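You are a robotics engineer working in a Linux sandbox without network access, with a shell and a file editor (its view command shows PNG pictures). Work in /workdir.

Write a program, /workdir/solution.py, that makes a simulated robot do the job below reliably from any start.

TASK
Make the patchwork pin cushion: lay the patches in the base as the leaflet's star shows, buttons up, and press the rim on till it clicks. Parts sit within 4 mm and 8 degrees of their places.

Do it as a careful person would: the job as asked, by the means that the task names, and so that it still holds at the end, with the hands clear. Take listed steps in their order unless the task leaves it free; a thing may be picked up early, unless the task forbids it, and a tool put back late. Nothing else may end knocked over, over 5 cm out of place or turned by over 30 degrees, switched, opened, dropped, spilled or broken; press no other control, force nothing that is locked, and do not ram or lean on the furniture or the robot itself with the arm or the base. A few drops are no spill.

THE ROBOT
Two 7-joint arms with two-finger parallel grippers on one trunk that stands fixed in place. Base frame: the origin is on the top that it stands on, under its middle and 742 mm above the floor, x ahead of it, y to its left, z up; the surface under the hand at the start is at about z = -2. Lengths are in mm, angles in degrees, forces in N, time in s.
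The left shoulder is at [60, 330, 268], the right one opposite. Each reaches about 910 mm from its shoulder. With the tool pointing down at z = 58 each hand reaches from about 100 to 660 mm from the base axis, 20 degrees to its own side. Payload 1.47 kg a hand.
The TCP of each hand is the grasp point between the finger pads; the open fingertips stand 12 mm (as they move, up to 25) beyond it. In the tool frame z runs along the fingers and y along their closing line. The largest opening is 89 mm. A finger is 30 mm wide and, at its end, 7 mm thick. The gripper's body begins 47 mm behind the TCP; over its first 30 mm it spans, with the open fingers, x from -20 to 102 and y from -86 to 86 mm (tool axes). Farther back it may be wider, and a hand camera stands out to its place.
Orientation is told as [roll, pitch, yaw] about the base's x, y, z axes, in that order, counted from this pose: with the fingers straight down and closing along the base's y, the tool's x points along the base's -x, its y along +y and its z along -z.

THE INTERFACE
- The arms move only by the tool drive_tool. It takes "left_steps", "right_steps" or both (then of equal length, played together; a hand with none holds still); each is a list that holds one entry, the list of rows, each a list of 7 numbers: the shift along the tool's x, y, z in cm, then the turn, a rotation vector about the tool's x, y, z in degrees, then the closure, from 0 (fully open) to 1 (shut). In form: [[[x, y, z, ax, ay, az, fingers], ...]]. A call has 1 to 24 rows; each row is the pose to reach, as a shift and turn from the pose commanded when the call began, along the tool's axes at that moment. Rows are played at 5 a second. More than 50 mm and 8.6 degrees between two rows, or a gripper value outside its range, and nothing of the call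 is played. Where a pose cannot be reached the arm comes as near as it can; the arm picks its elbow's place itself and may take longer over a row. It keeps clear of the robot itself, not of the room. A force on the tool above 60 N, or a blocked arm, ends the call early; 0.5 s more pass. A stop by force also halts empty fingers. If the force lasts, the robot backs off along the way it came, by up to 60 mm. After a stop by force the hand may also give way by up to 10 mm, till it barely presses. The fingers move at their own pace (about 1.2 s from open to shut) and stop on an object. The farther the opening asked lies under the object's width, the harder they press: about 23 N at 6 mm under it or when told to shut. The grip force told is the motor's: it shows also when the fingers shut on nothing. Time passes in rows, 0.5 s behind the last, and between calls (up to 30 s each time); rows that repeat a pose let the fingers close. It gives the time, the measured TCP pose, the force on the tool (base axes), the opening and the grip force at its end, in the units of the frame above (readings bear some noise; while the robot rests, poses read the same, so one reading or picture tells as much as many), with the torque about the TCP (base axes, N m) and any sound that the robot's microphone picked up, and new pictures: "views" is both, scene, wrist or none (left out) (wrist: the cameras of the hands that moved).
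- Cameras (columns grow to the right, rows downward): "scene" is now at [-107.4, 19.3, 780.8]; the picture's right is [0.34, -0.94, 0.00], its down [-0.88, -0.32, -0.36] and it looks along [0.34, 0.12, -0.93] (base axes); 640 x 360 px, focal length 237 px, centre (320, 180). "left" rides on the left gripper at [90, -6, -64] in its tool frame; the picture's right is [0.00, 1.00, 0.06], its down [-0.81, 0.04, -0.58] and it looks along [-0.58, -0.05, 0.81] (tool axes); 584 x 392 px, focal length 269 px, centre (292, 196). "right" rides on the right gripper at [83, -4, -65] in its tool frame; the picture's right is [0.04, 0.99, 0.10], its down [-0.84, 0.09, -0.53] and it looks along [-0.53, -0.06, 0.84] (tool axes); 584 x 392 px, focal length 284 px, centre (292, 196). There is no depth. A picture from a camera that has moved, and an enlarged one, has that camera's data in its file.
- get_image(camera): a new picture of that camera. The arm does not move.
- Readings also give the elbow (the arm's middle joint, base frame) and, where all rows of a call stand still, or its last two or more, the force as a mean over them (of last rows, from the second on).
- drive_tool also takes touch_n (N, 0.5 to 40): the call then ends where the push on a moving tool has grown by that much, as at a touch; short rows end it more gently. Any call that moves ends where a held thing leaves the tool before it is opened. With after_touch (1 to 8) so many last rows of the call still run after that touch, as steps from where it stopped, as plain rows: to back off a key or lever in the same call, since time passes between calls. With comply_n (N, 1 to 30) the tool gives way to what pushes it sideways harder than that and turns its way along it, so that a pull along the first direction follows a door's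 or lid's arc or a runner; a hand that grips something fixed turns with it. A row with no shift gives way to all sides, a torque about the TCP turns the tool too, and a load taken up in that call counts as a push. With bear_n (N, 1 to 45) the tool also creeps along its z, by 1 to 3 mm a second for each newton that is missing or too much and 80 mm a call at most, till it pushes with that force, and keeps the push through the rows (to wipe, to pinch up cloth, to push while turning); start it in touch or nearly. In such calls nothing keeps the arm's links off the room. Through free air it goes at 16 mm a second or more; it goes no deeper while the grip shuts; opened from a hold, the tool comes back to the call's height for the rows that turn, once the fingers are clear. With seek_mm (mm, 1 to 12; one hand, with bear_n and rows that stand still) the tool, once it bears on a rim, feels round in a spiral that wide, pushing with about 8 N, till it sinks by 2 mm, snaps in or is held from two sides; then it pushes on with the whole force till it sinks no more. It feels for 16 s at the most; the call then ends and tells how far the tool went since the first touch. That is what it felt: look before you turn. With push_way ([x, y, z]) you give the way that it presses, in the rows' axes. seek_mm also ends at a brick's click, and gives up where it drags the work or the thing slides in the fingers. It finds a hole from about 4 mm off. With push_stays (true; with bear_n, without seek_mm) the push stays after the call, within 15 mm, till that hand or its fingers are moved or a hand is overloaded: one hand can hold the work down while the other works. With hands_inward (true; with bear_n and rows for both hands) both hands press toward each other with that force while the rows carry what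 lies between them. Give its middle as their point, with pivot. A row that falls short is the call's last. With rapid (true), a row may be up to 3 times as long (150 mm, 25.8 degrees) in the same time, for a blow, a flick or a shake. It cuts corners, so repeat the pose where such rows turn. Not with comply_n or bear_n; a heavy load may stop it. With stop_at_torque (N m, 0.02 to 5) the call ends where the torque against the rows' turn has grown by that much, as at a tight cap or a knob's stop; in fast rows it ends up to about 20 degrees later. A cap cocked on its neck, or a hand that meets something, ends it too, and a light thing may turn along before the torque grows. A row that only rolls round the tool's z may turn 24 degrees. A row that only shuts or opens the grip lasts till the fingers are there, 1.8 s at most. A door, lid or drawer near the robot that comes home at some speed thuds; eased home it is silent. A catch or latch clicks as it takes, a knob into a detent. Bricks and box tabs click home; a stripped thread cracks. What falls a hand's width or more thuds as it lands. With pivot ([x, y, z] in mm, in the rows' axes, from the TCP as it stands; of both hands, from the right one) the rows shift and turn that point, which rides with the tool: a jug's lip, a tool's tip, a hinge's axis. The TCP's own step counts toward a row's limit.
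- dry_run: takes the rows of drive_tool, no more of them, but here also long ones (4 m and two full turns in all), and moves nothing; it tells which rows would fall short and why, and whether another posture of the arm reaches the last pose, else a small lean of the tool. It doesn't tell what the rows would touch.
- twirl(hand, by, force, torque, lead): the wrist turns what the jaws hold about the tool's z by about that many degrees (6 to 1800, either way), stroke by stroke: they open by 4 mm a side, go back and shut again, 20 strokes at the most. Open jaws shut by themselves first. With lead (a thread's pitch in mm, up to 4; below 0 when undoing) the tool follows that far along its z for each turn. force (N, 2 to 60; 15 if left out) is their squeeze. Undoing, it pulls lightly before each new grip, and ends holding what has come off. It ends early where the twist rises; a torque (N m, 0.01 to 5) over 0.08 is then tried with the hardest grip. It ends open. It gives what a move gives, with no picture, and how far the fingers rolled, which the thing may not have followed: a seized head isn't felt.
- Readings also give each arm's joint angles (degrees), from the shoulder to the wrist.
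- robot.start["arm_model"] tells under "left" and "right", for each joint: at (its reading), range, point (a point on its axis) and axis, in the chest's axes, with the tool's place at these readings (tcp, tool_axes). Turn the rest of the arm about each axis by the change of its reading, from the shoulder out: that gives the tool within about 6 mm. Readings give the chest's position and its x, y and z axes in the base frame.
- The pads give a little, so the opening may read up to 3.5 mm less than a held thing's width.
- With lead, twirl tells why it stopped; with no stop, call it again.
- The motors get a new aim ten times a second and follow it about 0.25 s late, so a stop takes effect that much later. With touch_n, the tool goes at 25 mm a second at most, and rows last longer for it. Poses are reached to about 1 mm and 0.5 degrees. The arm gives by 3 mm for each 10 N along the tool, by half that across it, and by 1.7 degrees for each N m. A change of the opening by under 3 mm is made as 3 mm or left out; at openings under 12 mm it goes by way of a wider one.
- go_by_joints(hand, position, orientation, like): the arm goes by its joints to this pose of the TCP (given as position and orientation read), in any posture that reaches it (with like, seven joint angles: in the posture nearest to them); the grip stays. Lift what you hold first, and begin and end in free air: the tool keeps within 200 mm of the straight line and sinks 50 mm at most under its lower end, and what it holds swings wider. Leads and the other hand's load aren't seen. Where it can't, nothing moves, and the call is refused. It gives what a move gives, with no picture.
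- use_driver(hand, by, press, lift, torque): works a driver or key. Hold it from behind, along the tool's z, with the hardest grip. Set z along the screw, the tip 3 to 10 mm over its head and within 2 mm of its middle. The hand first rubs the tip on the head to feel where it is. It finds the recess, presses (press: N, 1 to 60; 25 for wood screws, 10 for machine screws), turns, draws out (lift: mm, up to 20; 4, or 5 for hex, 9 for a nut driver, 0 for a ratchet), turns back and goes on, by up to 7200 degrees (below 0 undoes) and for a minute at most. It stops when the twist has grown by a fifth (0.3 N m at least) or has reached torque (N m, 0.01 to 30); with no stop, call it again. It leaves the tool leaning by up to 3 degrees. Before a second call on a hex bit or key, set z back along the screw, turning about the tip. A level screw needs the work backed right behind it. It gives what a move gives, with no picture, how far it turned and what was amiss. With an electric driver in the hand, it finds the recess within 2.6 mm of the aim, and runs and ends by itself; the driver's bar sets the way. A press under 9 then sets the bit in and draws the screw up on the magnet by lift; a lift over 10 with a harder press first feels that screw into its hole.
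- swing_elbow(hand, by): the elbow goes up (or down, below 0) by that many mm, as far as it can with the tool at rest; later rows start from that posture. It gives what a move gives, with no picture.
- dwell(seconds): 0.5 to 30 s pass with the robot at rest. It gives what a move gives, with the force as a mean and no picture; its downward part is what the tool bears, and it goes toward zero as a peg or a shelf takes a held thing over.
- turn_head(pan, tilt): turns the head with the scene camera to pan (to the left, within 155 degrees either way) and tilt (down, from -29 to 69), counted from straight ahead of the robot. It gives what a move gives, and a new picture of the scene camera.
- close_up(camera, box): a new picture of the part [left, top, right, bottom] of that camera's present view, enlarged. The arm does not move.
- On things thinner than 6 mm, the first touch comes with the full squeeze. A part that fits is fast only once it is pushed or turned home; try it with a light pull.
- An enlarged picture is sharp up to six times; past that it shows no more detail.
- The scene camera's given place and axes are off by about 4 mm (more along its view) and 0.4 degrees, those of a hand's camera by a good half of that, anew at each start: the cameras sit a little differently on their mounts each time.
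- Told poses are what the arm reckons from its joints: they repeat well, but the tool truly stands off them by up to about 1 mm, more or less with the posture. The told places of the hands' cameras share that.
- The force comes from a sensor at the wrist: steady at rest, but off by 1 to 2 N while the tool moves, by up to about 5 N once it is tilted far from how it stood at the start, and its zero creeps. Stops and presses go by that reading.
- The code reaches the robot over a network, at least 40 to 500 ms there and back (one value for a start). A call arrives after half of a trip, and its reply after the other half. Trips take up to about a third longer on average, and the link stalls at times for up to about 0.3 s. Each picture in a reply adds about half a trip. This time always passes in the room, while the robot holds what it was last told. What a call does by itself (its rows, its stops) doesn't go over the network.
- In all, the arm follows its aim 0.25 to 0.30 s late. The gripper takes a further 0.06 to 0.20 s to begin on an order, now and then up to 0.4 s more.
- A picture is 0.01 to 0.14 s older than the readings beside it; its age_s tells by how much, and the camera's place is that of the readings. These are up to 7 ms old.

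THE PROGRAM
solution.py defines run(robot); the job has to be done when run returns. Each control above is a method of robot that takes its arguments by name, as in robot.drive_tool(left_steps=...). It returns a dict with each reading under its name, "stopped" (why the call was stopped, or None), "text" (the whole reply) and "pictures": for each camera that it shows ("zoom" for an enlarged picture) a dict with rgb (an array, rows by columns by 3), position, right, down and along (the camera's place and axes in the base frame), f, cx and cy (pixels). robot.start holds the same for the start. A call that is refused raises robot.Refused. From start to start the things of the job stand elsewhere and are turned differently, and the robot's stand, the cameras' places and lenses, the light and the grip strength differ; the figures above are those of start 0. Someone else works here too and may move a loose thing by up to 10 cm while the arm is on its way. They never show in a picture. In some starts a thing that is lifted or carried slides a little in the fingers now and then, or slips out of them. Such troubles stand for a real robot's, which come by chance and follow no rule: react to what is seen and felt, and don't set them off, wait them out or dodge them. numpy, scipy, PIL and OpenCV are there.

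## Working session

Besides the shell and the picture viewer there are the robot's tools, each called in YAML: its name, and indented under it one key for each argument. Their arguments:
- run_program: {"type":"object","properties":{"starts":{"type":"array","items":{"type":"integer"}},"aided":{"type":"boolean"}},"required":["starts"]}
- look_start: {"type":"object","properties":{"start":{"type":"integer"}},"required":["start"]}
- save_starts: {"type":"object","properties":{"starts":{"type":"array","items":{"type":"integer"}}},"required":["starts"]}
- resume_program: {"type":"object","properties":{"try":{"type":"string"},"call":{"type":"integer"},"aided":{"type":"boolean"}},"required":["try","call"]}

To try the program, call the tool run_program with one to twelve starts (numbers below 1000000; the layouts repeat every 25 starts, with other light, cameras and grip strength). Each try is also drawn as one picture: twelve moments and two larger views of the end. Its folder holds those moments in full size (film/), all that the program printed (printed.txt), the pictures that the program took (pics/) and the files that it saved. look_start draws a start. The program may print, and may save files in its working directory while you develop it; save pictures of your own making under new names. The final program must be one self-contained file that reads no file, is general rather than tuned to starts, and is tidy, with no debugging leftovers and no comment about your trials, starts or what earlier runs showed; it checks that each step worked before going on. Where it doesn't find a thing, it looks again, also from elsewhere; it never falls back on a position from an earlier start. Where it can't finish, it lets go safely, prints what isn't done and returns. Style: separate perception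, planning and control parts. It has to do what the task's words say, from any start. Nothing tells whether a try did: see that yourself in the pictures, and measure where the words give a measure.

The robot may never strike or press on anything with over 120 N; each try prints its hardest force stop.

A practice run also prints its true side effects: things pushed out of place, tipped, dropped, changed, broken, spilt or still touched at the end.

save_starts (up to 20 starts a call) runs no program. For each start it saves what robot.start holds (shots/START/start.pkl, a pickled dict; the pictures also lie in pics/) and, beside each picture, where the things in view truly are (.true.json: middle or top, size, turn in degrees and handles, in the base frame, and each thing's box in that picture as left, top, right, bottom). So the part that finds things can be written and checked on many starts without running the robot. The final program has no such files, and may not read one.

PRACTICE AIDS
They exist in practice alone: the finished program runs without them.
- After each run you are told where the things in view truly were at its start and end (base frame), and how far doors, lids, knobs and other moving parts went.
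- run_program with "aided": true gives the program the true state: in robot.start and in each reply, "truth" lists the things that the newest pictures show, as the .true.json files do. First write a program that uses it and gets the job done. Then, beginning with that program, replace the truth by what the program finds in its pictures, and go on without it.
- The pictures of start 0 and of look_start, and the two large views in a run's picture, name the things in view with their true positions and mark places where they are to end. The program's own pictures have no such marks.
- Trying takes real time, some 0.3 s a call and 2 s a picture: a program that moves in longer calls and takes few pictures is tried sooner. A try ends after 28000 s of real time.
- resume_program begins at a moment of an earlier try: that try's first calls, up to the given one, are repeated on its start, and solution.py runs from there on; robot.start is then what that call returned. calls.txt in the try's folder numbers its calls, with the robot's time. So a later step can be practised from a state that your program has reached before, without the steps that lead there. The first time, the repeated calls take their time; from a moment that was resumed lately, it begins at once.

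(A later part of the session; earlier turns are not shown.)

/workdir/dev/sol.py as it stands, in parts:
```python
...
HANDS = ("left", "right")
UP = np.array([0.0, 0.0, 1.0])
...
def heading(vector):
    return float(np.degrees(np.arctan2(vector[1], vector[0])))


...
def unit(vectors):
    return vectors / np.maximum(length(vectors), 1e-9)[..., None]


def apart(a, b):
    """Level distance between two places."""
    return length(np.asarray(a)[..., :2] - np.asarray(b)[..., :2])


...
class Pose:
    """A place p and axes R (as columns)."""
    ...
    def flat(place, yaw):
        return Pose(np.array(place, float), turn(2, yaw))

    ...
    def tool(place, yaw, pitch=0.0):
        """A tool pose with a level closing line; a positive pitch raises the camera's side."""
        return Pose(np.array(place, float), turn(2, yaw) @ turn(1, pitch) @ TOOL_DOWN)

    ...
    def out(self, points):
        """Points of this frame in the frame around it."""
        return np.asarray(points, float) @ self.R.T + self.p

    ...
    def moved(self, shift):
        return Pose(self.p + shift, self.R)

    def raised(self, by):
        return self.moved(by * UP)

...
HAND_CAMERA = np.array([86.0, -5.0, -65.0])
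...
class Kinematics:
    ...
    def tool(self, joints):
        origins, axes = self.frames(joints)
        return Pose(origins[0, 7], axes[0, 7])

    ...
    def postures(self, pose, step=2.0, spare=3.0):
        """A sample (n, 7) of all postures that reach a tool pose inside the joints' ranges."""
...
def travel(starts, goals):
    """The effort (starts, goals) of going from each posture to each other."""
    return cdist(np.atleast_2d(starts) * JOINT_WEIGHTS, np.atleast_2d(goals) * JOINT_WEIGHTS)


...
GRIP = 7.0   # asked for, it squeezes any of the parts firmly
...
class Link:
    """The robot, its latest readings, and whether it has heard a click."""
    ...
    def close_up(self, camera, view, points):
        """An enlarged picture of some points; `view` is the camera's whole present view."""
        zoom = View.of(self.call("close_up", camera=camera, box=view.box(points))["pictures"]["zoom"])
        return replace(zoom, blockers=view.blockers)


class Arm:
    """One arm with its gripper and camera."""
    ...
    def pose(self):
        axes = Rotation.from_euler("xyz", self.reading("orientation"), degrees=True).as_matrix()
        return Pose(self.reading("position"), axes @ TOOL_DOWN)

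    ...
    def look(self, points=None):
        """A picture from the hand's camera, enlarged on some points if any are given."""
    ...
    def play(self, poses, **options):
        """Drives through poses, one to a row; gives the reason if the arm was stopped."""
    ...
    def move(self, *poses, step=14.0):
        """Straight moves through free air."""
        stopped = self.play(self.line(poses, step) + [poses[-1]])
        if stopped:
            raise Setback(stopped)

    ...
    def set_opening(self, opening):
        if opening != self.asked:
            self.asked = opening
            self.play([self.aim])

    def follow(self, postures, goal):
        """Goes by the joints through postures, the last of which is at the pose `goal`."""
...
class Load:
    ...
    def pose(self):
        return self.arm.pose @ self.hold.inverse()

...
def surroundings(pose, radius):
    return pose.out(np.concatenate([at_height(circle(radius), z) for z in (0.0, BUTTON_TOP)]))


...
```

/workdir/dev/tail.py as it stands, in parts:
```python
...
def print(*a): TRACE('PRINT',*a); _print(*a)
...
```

View /workdir/runs/014_start0/film.png

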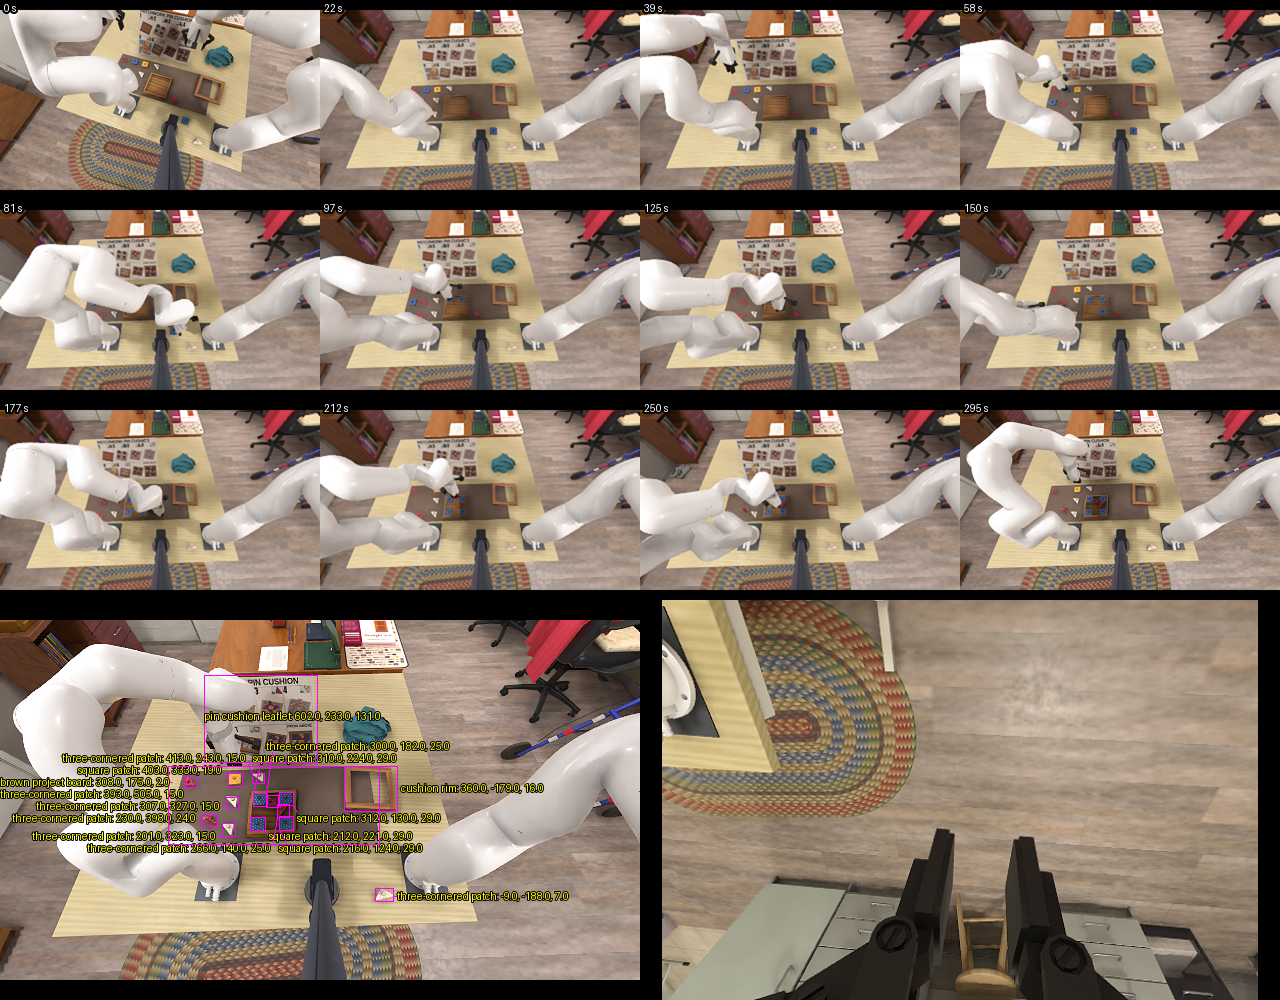

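```bash
cd /workdir && cat > dev/ex5.py <<'E'

def run(robot):
    np.set_printoptions(precision=0,suppress=True,linewidth=200)
    link=Link(robot)
    link.readings['pictures']={h:robot.get_image(camera=h)['pictures'][h] for h in ['left']}
    arm=Arm(link,'left'); arm.asked=GRIP; K=arm.kinematics
    q0=arm.joints; p0=arm.pose
    def tr(name,q,p=None):
        q=np.array(q,float)
        try: arm.follow([q],p or K.tool(q)); print(name,'ok',arm.joints,q); return True
        except Setback as e: print(name,e,q,arm.pose.p,link.readings.get('heard')); return False
    def near(p,q):
        Q=K.postures(p); return Q[travel(q,Q).argmin()]
    def back():
        if not tr('  back',q0,p0): arm.move(p0,step=25); print('  drove',arm.joints)
    for name,p in (('up30',p0.raised(30)),('out50',p0.moved([45,20,0])),('far',p0.moved([150,-100,0]))):
        if tr(name,near(p,q0),p): back()
    r=robot.close_up(camera='scene',box=[190,185,230,215])
    for t in r['truth']: print(t)
    tr('  back',q0,p0)
    r=robot.get_image(camera='left')
    for t in r['truth']: print(t)
E
cat dev/sol.py dev/ex5.py > solution.py
```

```text
(no output)
```

resume_program:
  try: "013_start0"
  call: 144
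  aided: true

```text
start 0: the program ran to its end; ended at 251 s after 10 calls; force stops 0; side effects: patch red5 is still touched; picture: runs/015_start0/film.png
truly, at the start (base frame, mm): square patch middle [403.0, 333.0, 19.0], turned -82.0 degrees; square patch middle [401.0, 418.0, 19.0], turned -83.0 degrees; square patch middle [86.0, -82.0, 11.0], turned -93.0 degrees; square patch middle [293.0, 495.0, 19.0], turned -91.0 degrees; three-cornered patch middle [201.0, 28.0, 15.0], turned -86.0 degrees; three-cornered patch middle [392.0, 505.0, 15.0], turned -91.0 degrees; three-cornered patch middle [291.0, 420.0, 15.0], turned -83.0 degrees; three-cornered patch middle [-9.0, -188.0, 7.0], turned 148.0 degrees; three-cornered patch middle [307.0, 327.0, 15.0], turned 90.0 degrees; three-cornered patch middle [413.0, 243.0, 15.0], turned 96.0 degrees; cushion rim middle [360.0, -179.0, 16.0], turned -92.0 degrees; pin cushion leaflet middle [602.0, 233.0, 131.0], turned -87.0 degrees; brown project board middle [308.0, 175.0, 2.0], turned -88.0 degrees; weighted cushion base middle [263.0, 174.0, 17.0], turned -88.0 degrees; teal t-shirt middle [664.0, -195.0, 26.0], its own corners (two of the hem, then the upper outer ends) [[600.0, -179.0, 0.0], [632.0, -265.0, 0.0], [663.0, -291.0, -1.0], [617.0, -114.0, -1.0]], the middle of its top edge [764.0, -213.0, 0.0], 20% lying open
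truly, at the end (base frame, mm): square patch middle [403.0, 333.0, 19.0], turned -82.0 degrees; square patch middle [212.0, 221.0, 29.0], turned -178.0 degrees; square patch middle [312.0, 130.0, 29.0], turned -87.0 degrees; square patch middle [310.0, 224.0, 29.0], turned -88.0 degrees; square patch middle [216.0, 124.0, 29.0], turned -178.0 degrees; three-cornered patch middle [192.0, 417.0, 84.0], turned -87.0 degrees; three-cornered patch middle [266.0, 140.0, 25.0], turned -167.0 degrees; three-cornered patch middle [393.0, 505.0, 15.0], turned -91.0 degrees; three-cornered patch middle [300.0, 182.0, 25.0], turned -93.0 degrees; three-cornered patch middle [201.0, 323.0, 15.0], turned 88.0 degrees; three-cornered patch middle [-9.0, -188.0, 7.0], turned 148.0 degrees; three-cornered patch middle [307.0, 327.0, 15.0], turned 90.0 degrees; three-cornered patch middle [413.0, 243.0, 15.0], turned 96.0 degrees; cushion rim middle [360.0, -179.0, 16.0], turned -92.0 degrees; weighted cushion base middle [263.0, 174.0, 17.0], turned -88.0 degrees; brown project board middle [308.0, 175.0, 2.0], turned -88.0 degrees
project board', 'centre': [308.0, 175.0, 2.0], 'size': [740.0, 300.0, 8.0], 'yaw': -88.0, 'tilt': 0, 'foot_top_z': [-2.0, 6.0]}
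  back ok [ 16. -30. -37. 160. 156. -47. 141.] [ 17. -30. -37. 160. 156. -47. 142.]
{'name': 'square patch', 'centre': [403.0, 333.0, 19.0], 'size': [47.0, 47.0, 26.0], 'yaw': -82.0, 'tilt': 0, 'foot_top_z': [4.0, 35.0]}
{'name': 'square patch', 'centre': [212.0, 221.0, 29.0], 'size': [47.0, 47.0, 26.0], 'yaw': -178.0, 'tilt': 0, 'foot_top_z': [14.0, 45.0]}
{'name': 'square patch', 'centre': [312.0, 130.0, 29.0], 'size': [47.0, 47.0, 26.0], 'yaw': -87.0, 'tilt': 0, 'foot_top_z': [14.0, 45.0]}
{'name': 'square patch', 'centre': [310.0, 224.0, 29.0], 'size': [47.0, 47.0, 26.0], 'yaw': -88.0, 'tilt': 0, 'foot_top_z': [14.0, 45.0]}
{'name': 'square patch', 'centre': [216.0, 124.0, 29.0], 'size': [47.0, 47.0, 26.0], 'yaw': -178.0, 'tilt': 0, 'foot_top_z': [14.0, 45.0]}
{'name': 'three-cornered patch', 'centre': [192.0, 417.0, 84.0], 'size': [42.0, 42.0, 26.0], 'yaw': -87.0, 'tilt': 12, 'foot_top_z': [67.0, 101.0]}
{'name': 'three-cornered patch', 'centre': [266.0, 140.0, 25.0], 'size': [42.0, 42.0, 26.0], 'yaw': -167.0, 'tilt': 0, 'foot_top_z': [8.0, 42.0]}
{'name': 'three-cornered patch', 'centre': [393.0, 505.0, 15.0], 'size': [42.0, 42.0, 26.0], 'yaw': -91.0, 'tilt': 0, 'foot_top_z': [-2.0, 32.0]}
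{'name': 'three-cornered patch', 'centre': [300.0, 182.0, 25.0], 'size': [42.0, 42.0, 26.0], 'yaw': -93.0, 'tilt': 0, 'foot_top_z': [8.0, 42.0]}
{'name': 'three-cornered patch', 'centre': [201.0, 323.0, 15.0], 'size': [42.0, 42.0, 26.0], 'yaw': 88.0, 'tilt': 0, 'foot_top_z': [-2.0, 32.0]}
{'name': 'three-cornered patch', 'centre': [-9.0, -188.0, 7.0], 'size': [42.0, 42.0, 26.0], 'yaw': 148.0, 'tilt': 0, 'foot_top_z': [-10.0, 24.0]}
{'name': 'three-cornered patch', 'centre': [307.0, 327.0, 15.0], 'size': [42.0, 42.0, 26.0], 'yaw': 90.0, 'tilt': 0, 'foot_top_z': [-2.0, 32.0]}
{'name': 'three-cornered patch', 'centre': [413.0, 243.0, 15.0], 'size': [42.0, 42.0, 26.0], 'yaw': 96.0, 'tilt': 0, 'foot_top_z': [-2.0, 32.0]}
{'name': 'cushion rim', 'centre': [360.0, -179.0, 16.0], 'size': [181.0, 181.0, 20.0], 'yaw': -92.0, 'tilt': 0, 'foot_top_z': [6.0, 26.0]}
{'name': 'weighted cushion base', 'centre': [263.0, 174.0, 17.0], 'size': [181.0, 181.0, 22.0], 'yaw': -88.0, 'tilt': 0, 'foot_top_z': [6.0, 28.0]}
{'name': 'brown project board', 'centre': [308.0, 175.0, 2.0], 'size': [740.0, 300.0, 8.0], 'yaw': -88.0, 'tilt': 0, 'foot_top_z': [-2.0, 6.0]}
```

```bash
cd /workdir && grep -v "^{" runs/015_start0/printed.txt | cut -c1-250
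```

```text
up30 ok [ 14. -34. -33. 157. 158. -54. 140.] [ 16. -34. -34. 157. 157. -54. 141.]
  back ok [ 15. -29. -36. 160. 157. -47. 140.] [ 17. -30. -37. 160. 156. -47. 142.]
out50 ok [ 22. -17. -46. 150. 162. -44. 131.] [ 19. -17. -43. 150. 163. -44. 130.]
  back ok [ 14. -29. -35. 160. 158. -47. 139.] [ 17. -30. -37. 160. 156. -47. 142.]
far ok [104. -17. -92. 136. 156. -47. 170.] [103. -17. -91. 136. 156. -46. 171.]
  back ok [ 18. -30. -38. 160. 155. -47. 142.] [ 17. -30. -37. 160. 156. -47. 142.]
  back ok [ 16. -30. -37. 160. 156. -47. 141.] [ 17. -30. -37. 160. 156. -47. 142.]
```

```bash
cd /workdir && cat > solution.py <<'E'
import numpy as np
def run(robot):
    s=robot.start; h='left'
    def go(rows,**k): return robot.drive_tool(**{h+'_steps':[rows]},**k)
    def cl(o): return 1-o/88.7
    def show(n):
        r=robot.close_up(camera=h,box=[210,200,390,320]); p=np.array(r.get(h+'_position',s[h+'_position']))
        t=min(r['truth'],key=lambda t:np.linalg.norm(np.array(t['centre'])[:2]-p[:2])); print(n,t['centre'],t['yaw'],t['tilt'],p,r.get(h+'_opening'),r.get(h+'_grip_force'))
    show('before')
    for o,up in ((7,0),(12.3,0),(10,0),(7,.2),(0,0)):
        go([[0,0,-up,0,0,0,cl(23)]]*2)
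        go([[0,0,0,0,0,0,cl(o)]]); show(f'grip {o}')
        go([[0,0,-1,0,0,0,cl(o)],[0,0,-2,0,0,0,cl(o)],[0,0,-2,0,0,0,cl(o)]]); show('  lifted')
        go([[0,y,0,0,0,0,cl(o)] for y in (2,4,2,0,-2,0,0)]); robot.dwell(seconds=5); show('  later')
        go([[0,0,1,0,0,0,cl(o)],[0,0,1.8,0,0,0,cl(o)],[0,0,1.8,0,0,0,cl(o)]])
        go([[0,0,0,0,0,0,cl(23)]])
        go([[0,0,up+.2,0,0,0,cl(23)]]*2)
E
```

```text
(no output)
```

resume_program:
  try: "013_start0"
  call: 142
  aided: true

```text
start 0: the program ran to its end; ended at 310 s after 56 calls; force stops 0; side effects: none; picture: runs/016_start0/film.png
truly, at the start (base frame, mm): square patch middle [403.0, 333.0, 19.0], turned -82.0 degrees; square patch middle [401.0, 418.0, 19.0], turned -83.0 degrees; square patch middle [86.0, -82.0, 11.0], turned -93.0 degrees; square patch middle [293.0, 495.0, 19.0], turned -91.0 degrees; three-cornered patch middle [201.0, 28.0, 15.0], turned -86.0 degrees; three-cornered patch middle [392.0, 505.0, 15.0], turned -91.0 degrees; three-cornered patch middle [291.0, 420.0, 15.0], turned -83.0 degrees; three-cornered patch middle [-9.0, -188.0, 7.0], turned 148.0 degrees; three-cornered patch middle [307.0, 327.0, 15.0], turned 90.0 degrees; three-cornered patch middle [413.0, 243.0, 15.0], turned 96.0 degrees; cushion rim middle [360.0, -179.0, 16.0], turned -92.0 degrees; pin cushion leaflet middle [602.0, 233.0, 131.0], turned -87.0 degrees; brown project board middle [308.0, 175.0, 2.0], turned -88.0 degrees; weighted cushion base middle [263.0, 174.0, 17.0], turned -88.0 degrees; teal t-shirt middle [664.0, -195.0, 26.0], its own corners (two of the hem, then the upper outer ends) [[600.0, -179.0, 0.0], [632.0, -265.0, 0.0], [663.0, -291.0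, -1.0], [617.0, -114.0, -1.0]], the middle of its top edge [764.0, -213.0, 0.0], 20% lying open
truly, at the end (base frame, mm): square patch middle [403.0, 333.0, 19.0], turned -82.0 degrees; square patch middle [212.0, 221.0, 29.0], turned -178.0 degrees; square patch middle [312.0, 130.0, 29.0], turned -87.0 degrees; square patch middle [310.0, 224.0, 29.0], turned -88.0 degrees; square patch middle [216.0, 124.0, 29.0], turned -178.0 degrees; three-cornered patch middle [173.0, 395.0, 15.0], turned -94.0 degrees; three-cornered patch middle [266.0, 140.0, 25.0], turned -167.0 degrees; three-cornered patch middle [393.0, 505.0, 15.0], turned -91.0 degrees; three-cornered patch middle [300.0, 182.0, 25.0], turned -93.0 degrees; three-cornered patch middle [201.0, 323.0, 15.0], turned 88.0 degrees; three-cornered patch middle [-9.0, -188.0, 7.0], turned 148.0 degrees; three-cornered patch middle [307.0, 327.0, 15.0], turned 90.0 degrees; three-cornered patch middle [413.0, 243.0, 15.0], turned 96.0 degrees; cushion rim middle [360.0, -179.0, 16.0], turned -92.0 degrees; weighted cushion base middle [263.0, 174.0, 17.0], turned -88.0 degrees; brown project board middle [308.0, 175.0, 2.0], turned -88.0 degrees
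before [192.0, 417.0, 15.0] -84.0 0 [188.2 420.5  46.4] None None
grip 7 [192.0, 418.0, 16.0] -87.0 11 [188.2 420.5  46.4] None None
  lifted [192.0, 418.0, 35.0] -87.0 11 [188.2 420.5  46.4] None None
  later [174.0, 394.0, 35.0] -87.0 11 [188.2 420.5  46.4] None None
grip 12.3 [172.0, 395.0, 15.0] -84.0 1 [188.2 420.5  46.4] None None
  lifted [172.0, 395.0, 15.0] -84.0 0 [188.2 420.5  46.4] None None
  later [172.0, 395.0, 15.0] -84.0 0 [188.2 420.5  46.4] None None
grip 10 [173.0, 396.0, 15.0] -89.0 1 [188.2 420.5  46.4] None None
  lifted [173.0, 396.0, 15.0] -89.0 0 [188.2 420.5  46.4] None None
  later [173.0, 396.0, 15.0] -89.0 0 [188.2 420.5  46.4] None None
grip 7 [173.0, 396.0, 15.0] -89.0 0 [188.2 420.5  46.4] None None
  lifted [173.0, 396.0, 15.0] -89.0 0 [188.2 420.5  46.4] None None
  later [173.0, 396.0, 15.0] -89.0 0 [188.2 420.5  46.4] None None
grip 0 [173.0, 395.0, 15.0] -94.0 0 [188.2 420.5  46.4] None None
  lifted [173.0, 395.0, 15.0] -94.0 0 [188.2 420.5  46.4] None None
  later [173.0, 395.0, 15.0] -94.0 0 [188.2 420.5  46.4] None None
```

```bash
cd /workdir && cat > solution.py <<'E'
import numpy as np
def run(robot):
    s=robot.start; h='left'; last=dict(s)
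    def go(rows,**k): last.update(robot.drive_tool(**{h+'_steps':[rows]},**k))
    def cl(o): return 1-o/88.7
    def show(n):
        r=robot.close_up(camera=h,box=[210,200,390,320]); p=np.array(last[h+'_position'])
        t=min(r['truth'],key=lambda t:np.linalg.norm(np.array(t['centre'])[:2]-p[:2])); print(n,t['centre'],t['yaw'],t['tilt'],p,last[h+'_opening'],last[h+'_grip_force'])
    show('before')
    for o,up,dx,yaw in ((7,0,0,0),(12.3,0,0,0),(7,.2,0,0),(0,0,0,0),(7,0,0,8),(7,0,0,-8),(7,0,.6,0),(7,0,-.6,0)):
        go([[dx,0,-up,0,0,yaw,cl(23)],[dx,0,-up,0,0,2*yaw,cl(23)]])
        go([[0,0,0,0,0,0,cl(o)]]); show(f'grip {o,up,dx,yaw}')
        go([[0,0,-1,0,0,0,cl(o)],[0,0,-2,0,0,0,cl(o)],[0,0,-2,0,0,0,cl(o)]]); show('  lifted')
        go([[0,0,1,0,0,0,cl(o)],[0,0,1.9,0,0,0,cl(o)],[0,0,1.9,0,0,0,cl(o)]])
        go([[0,0,0,0,0,0,cl(23)]]); show('  free')
        go([[0,0,0,0,0,-yaw,cl(23)],[-dx,0,up+.1,0,0,-2*yaw,cl(23)]])
E
```

```text
(no output)
```

resume_program:
  try: "011_start2"
  call: 110
  aided: true

```text
start 2: the program ran to its end; ended at 264 s after 73 calls; force stops 0; side effects: none; picture: runs/017_start2/film.png
truly, at the start (base frame, mm): square patch middle [469.0, 128.0, 14.0], turned -43.0 degrees; square patch middle [584.0, -333.0, 14.0], turned 74.0 degrees; square patch middle [400.0, -212.0, 14.0], turned 83.0 degrees; square patch middle [864.0, 228.0, 6.0], turned -107.0 degrees; square patch middle [487.0, -312.0, 14.0], turned 75.0 degrees; three-cornered patch middle [604.0, -261.0, 10.0], turned 82.0 degrees; three-cornered patch middle [687.0, 120.0, 10.0], turned 80.0 degrees; three-cornered patch middle [258.0, -273.0, 2.0], turned 41.0 degrees; three-cornered patch middle [506.0, -240.0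, 10.0], turned 83.0 degrees; three-cornered patch middle [617.0, -167.0, 10.0], turned -106.0 degrees; three-cornered patch middle [927.0, 301.0, 2.0], turned -23.0 degrees; three-cornered patch middle [513.0, -146.0, 10.0], turned -104.0 degrees; three-cornered patch middle [430.0, -39.0, 10.0], turned -98.0 degrees; cushion rim middle [515.0, 272.0, 11.0], turned -107.0 degrees; pin cushion leaflet middle [249.0, -12.0, 126.0], turned 82.0 degrees; brown project board middle [548.0, 2.0, -2.0], turned 78.0 degrees
truly, at the end (base frame, mm): square patch middle [469.0, 128.0, 14.0], turned -43.0 degrees; square patch middle [555.0, 50.0, 24.0], turned 78.0 degrees; square patch middle [535.0, -44.0, 24.0], turned 78.0 degrees; square patch middle [648.0, 30.0, 24.0], turned 168.0 degrees; square patch middle [630.0, -65.0, 24.0], turned 78.0 degrees; three-cornered patch middle [604.0, -261.0, 10.0], turned 82.0 degrees; three-cornered patch middle [688.0, 118.0, 10.0], turned 80.0 degrees; three-cornered patch middle [258.0, -273.0, 2.0], turned 41.0 degrees; three-cornered patch middle [506.0, -240.0, 10.0], turned 83.0 degrees; three-cornered patch middle [617.0, -167.0, 10.0], turned -106.0 degrees; three-cornered patch middle [513.0, -146.0, 10.0], turned -104.0 degrees; three-cornered patch middle [430.0, -39.0, 10.0], turned -98.0 degrees; cushion rim middle [515.0, 272.0, 11.0], turned -107.0 degrees; weighted cushion base middle [592.0, -8.0, 13.0], turned 78.0 degrees; brown project board middle [548.0, 2.0, -2.0], turned 78.0 degrees
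before [687.0, 120.0, 10.0] 80.0 0 [689.9 115.3  42.2] 23.6 0.1
grip (7, 0, 0, 0) [687.0, 120.0, 11.0] 78.0 12 [689.6 115.3  43.3] 10.4 13.8
  lifted [686.0, 120.0, 31.0] 78.0 12 [689.4 115.4  62.5] 10.4 13.2
  free [687.0, 120.0, 10.0] 81.0 0 [689.2 115.3  43.3] 22.8 0.0
grip (12.3, 0, 0, 0) [687.0, 120.0, 10.0] 81.0 3 [689.5 115.1  42.6] 12.0 0.7
  lifted [687.0, 120.0, 30.0] 80.0 3 [689.7 115.2  62.5] 12.0 0.3
  free [687.0, 120.0, 10.0] 81.0 0 [689.2 115.2  42.9] 23.2 0.1
grip (7, 0.2, 0, 0) [686.0, 119.0, 11.0] 74.0 13 [689.6 115.4  45.4] 10.4 15.0
  lifted [686.0, 120.0, 30.0] 74.0 13 [689.3 115.9  64.1] 10.4 15.8
  free [686.0, 119.0, 10.0] 77.0 0 [689.2 115.7  45.5] 22.8 0.0
grip (0, 0, 0, 0) [687.0, 119.0, 11.0] 75.0 12 [689.4 115.6  43.4] 10.4 27.8
  lifted [687.0, 119.0, 31.0] 75.0 12 [690.  115.9  62.5] 10.4 28.0
  free [687.0, 119.0, 10.0] 78.0 0 [689.2 115.7  43.3] 22.8 0.2
grip (7, 0, 0, 8) [686.0, 118.0, 11.0] 74.0 10 [689.9 115.5  43.3] 10.4 16.1
  lifted [686.0, 119.0, 30.0] 74.0 10 [689.6 115.4  62.6] 10.4 15.4
  free [687.0, 119.0, 10.0] 79.0 0 [689.4 115.5  43.2] 22.8 0.1
grip (7, 0, 0, -8) [687.0, 119.0, 11.0] 76.0 10 [689.4 115.1  43.2] 10.4 15.7
  lifted [687.0, 120.0, 30.0] 76.0 10 [689.9 115.6  62.7] 10.4 16.2
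  free [687.0, 119.0, 10.0] 78.0 0 [689.4 115.5  43.3] 22.8 0.0
grip (7, 0, 0.6, 0) [687.0, 119.0, 11.0] 75.0 12 [686.2 120.3  43.5] 10.4 15.1
  lifted [686.0, 119.0, 30.0] 75.0 12 [686.1 120.6  62.7] 10.4 14.8
  free [687.0, 119.0, 10.0] 80.0 0 [686.  120.5  43.4] 23.2 0.1
grip (7, 0, -0.6, 0) [687.0, 119.0, 11.0] 75.0 12 [692.8 110.8  43.3] 10.4 15.4
  lifted [687.0, 119.0, 30.0] 75.0 12 [693.3 111.   62.3] 10.4 15.8
  free [688.0, 118.0, 10.0] 80.0 0 [692.7 110.1  43.4] 22.8 0.1
```

```bash
cd /workdir && cat > dev/ex6.py <<'E'

def run(robot):
    link=Link(robot)
    link.readings['pictures']={h:robot.get_image(camera=h)['pictures'][h] for h in HANDS}
    arm=Arm(link,'left'); arm.asked=23; oth=Arm(link,'right'); K=oth.kinematics
    t=arm.pose; P=t.out([0,0,28.]); side=t.R[:,1]*(1 if t.R[1,1]<0 else -1)
    best=None
    for pitch in (-15,-25,-35):
      tool=Pose.tool(P,heading(-side),pitch); tool=tool.moved(-tool.R@(HAND_CAMERA+260*np.array([-0.30,0,0.954])))
      print(pitch,tool.p,len(K.postures(tool)))
    side=unit(np.array([side[0],side[1],0]))
    tool=Pose.tool(P,heading(-side),-35); tool=tool.moved(-tool.R@(HAND_CAMERA+300*np.array([-0.45,0,0.893])))
    if not len(K.postures(tool)):
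        tool=Pose.tool(P,heading(side),82); tool=tool.moved(-tool.R@(HAND_CAMERA+300*np.array([-0.3,0,0.954])))
    Q=K.postures(tool); print(tool.p,len(Q)); q=Q[(abs(Q[:,2])+abs(Q[:,0]-30)).argmin()]; print(q)
    hi=tool.raised(300); Qh=K.postures(hi); qh=Qh[travel(q,Qh).argmin()]
    oth.asked=88; oth.play([oth.aim])
    oth.follow([qh],hi); oth.follow([q],tool)
    def show(n):
        for a in (oth,arm):
            v=a.look(surroundings(Pose.flat(P-12*UP,0),30))
        tt=min(link.readings['truth'],key=lambda t:apart(t['centre'],P)); print(n,tt,arm.opening)
    show('open')
    for o in (12.3,7):
        arm.set_opening(23); arm.set_opening(o); show(o)
E
cat dev/sol.py dev/ex6.py > solution.py;  python - <<'E'
import cv2,glob,numpy as np,json
fs=sorted(glob.glob('/workdir/runs/017_start2/pics/*zoom*.png'))[-25:]
a=[cv2.imread(fs[i]) for i in (0,1,3,4,19,22)]
T=[(255*(x/255.)**.7).astype('u1') for x in a]
cv2.imwrite('/workdir/dev/m.png',np.vstack([np.hstack(T[i:i+2]) for i in (0,2,4)]))
E
```

```text
(no output)
```

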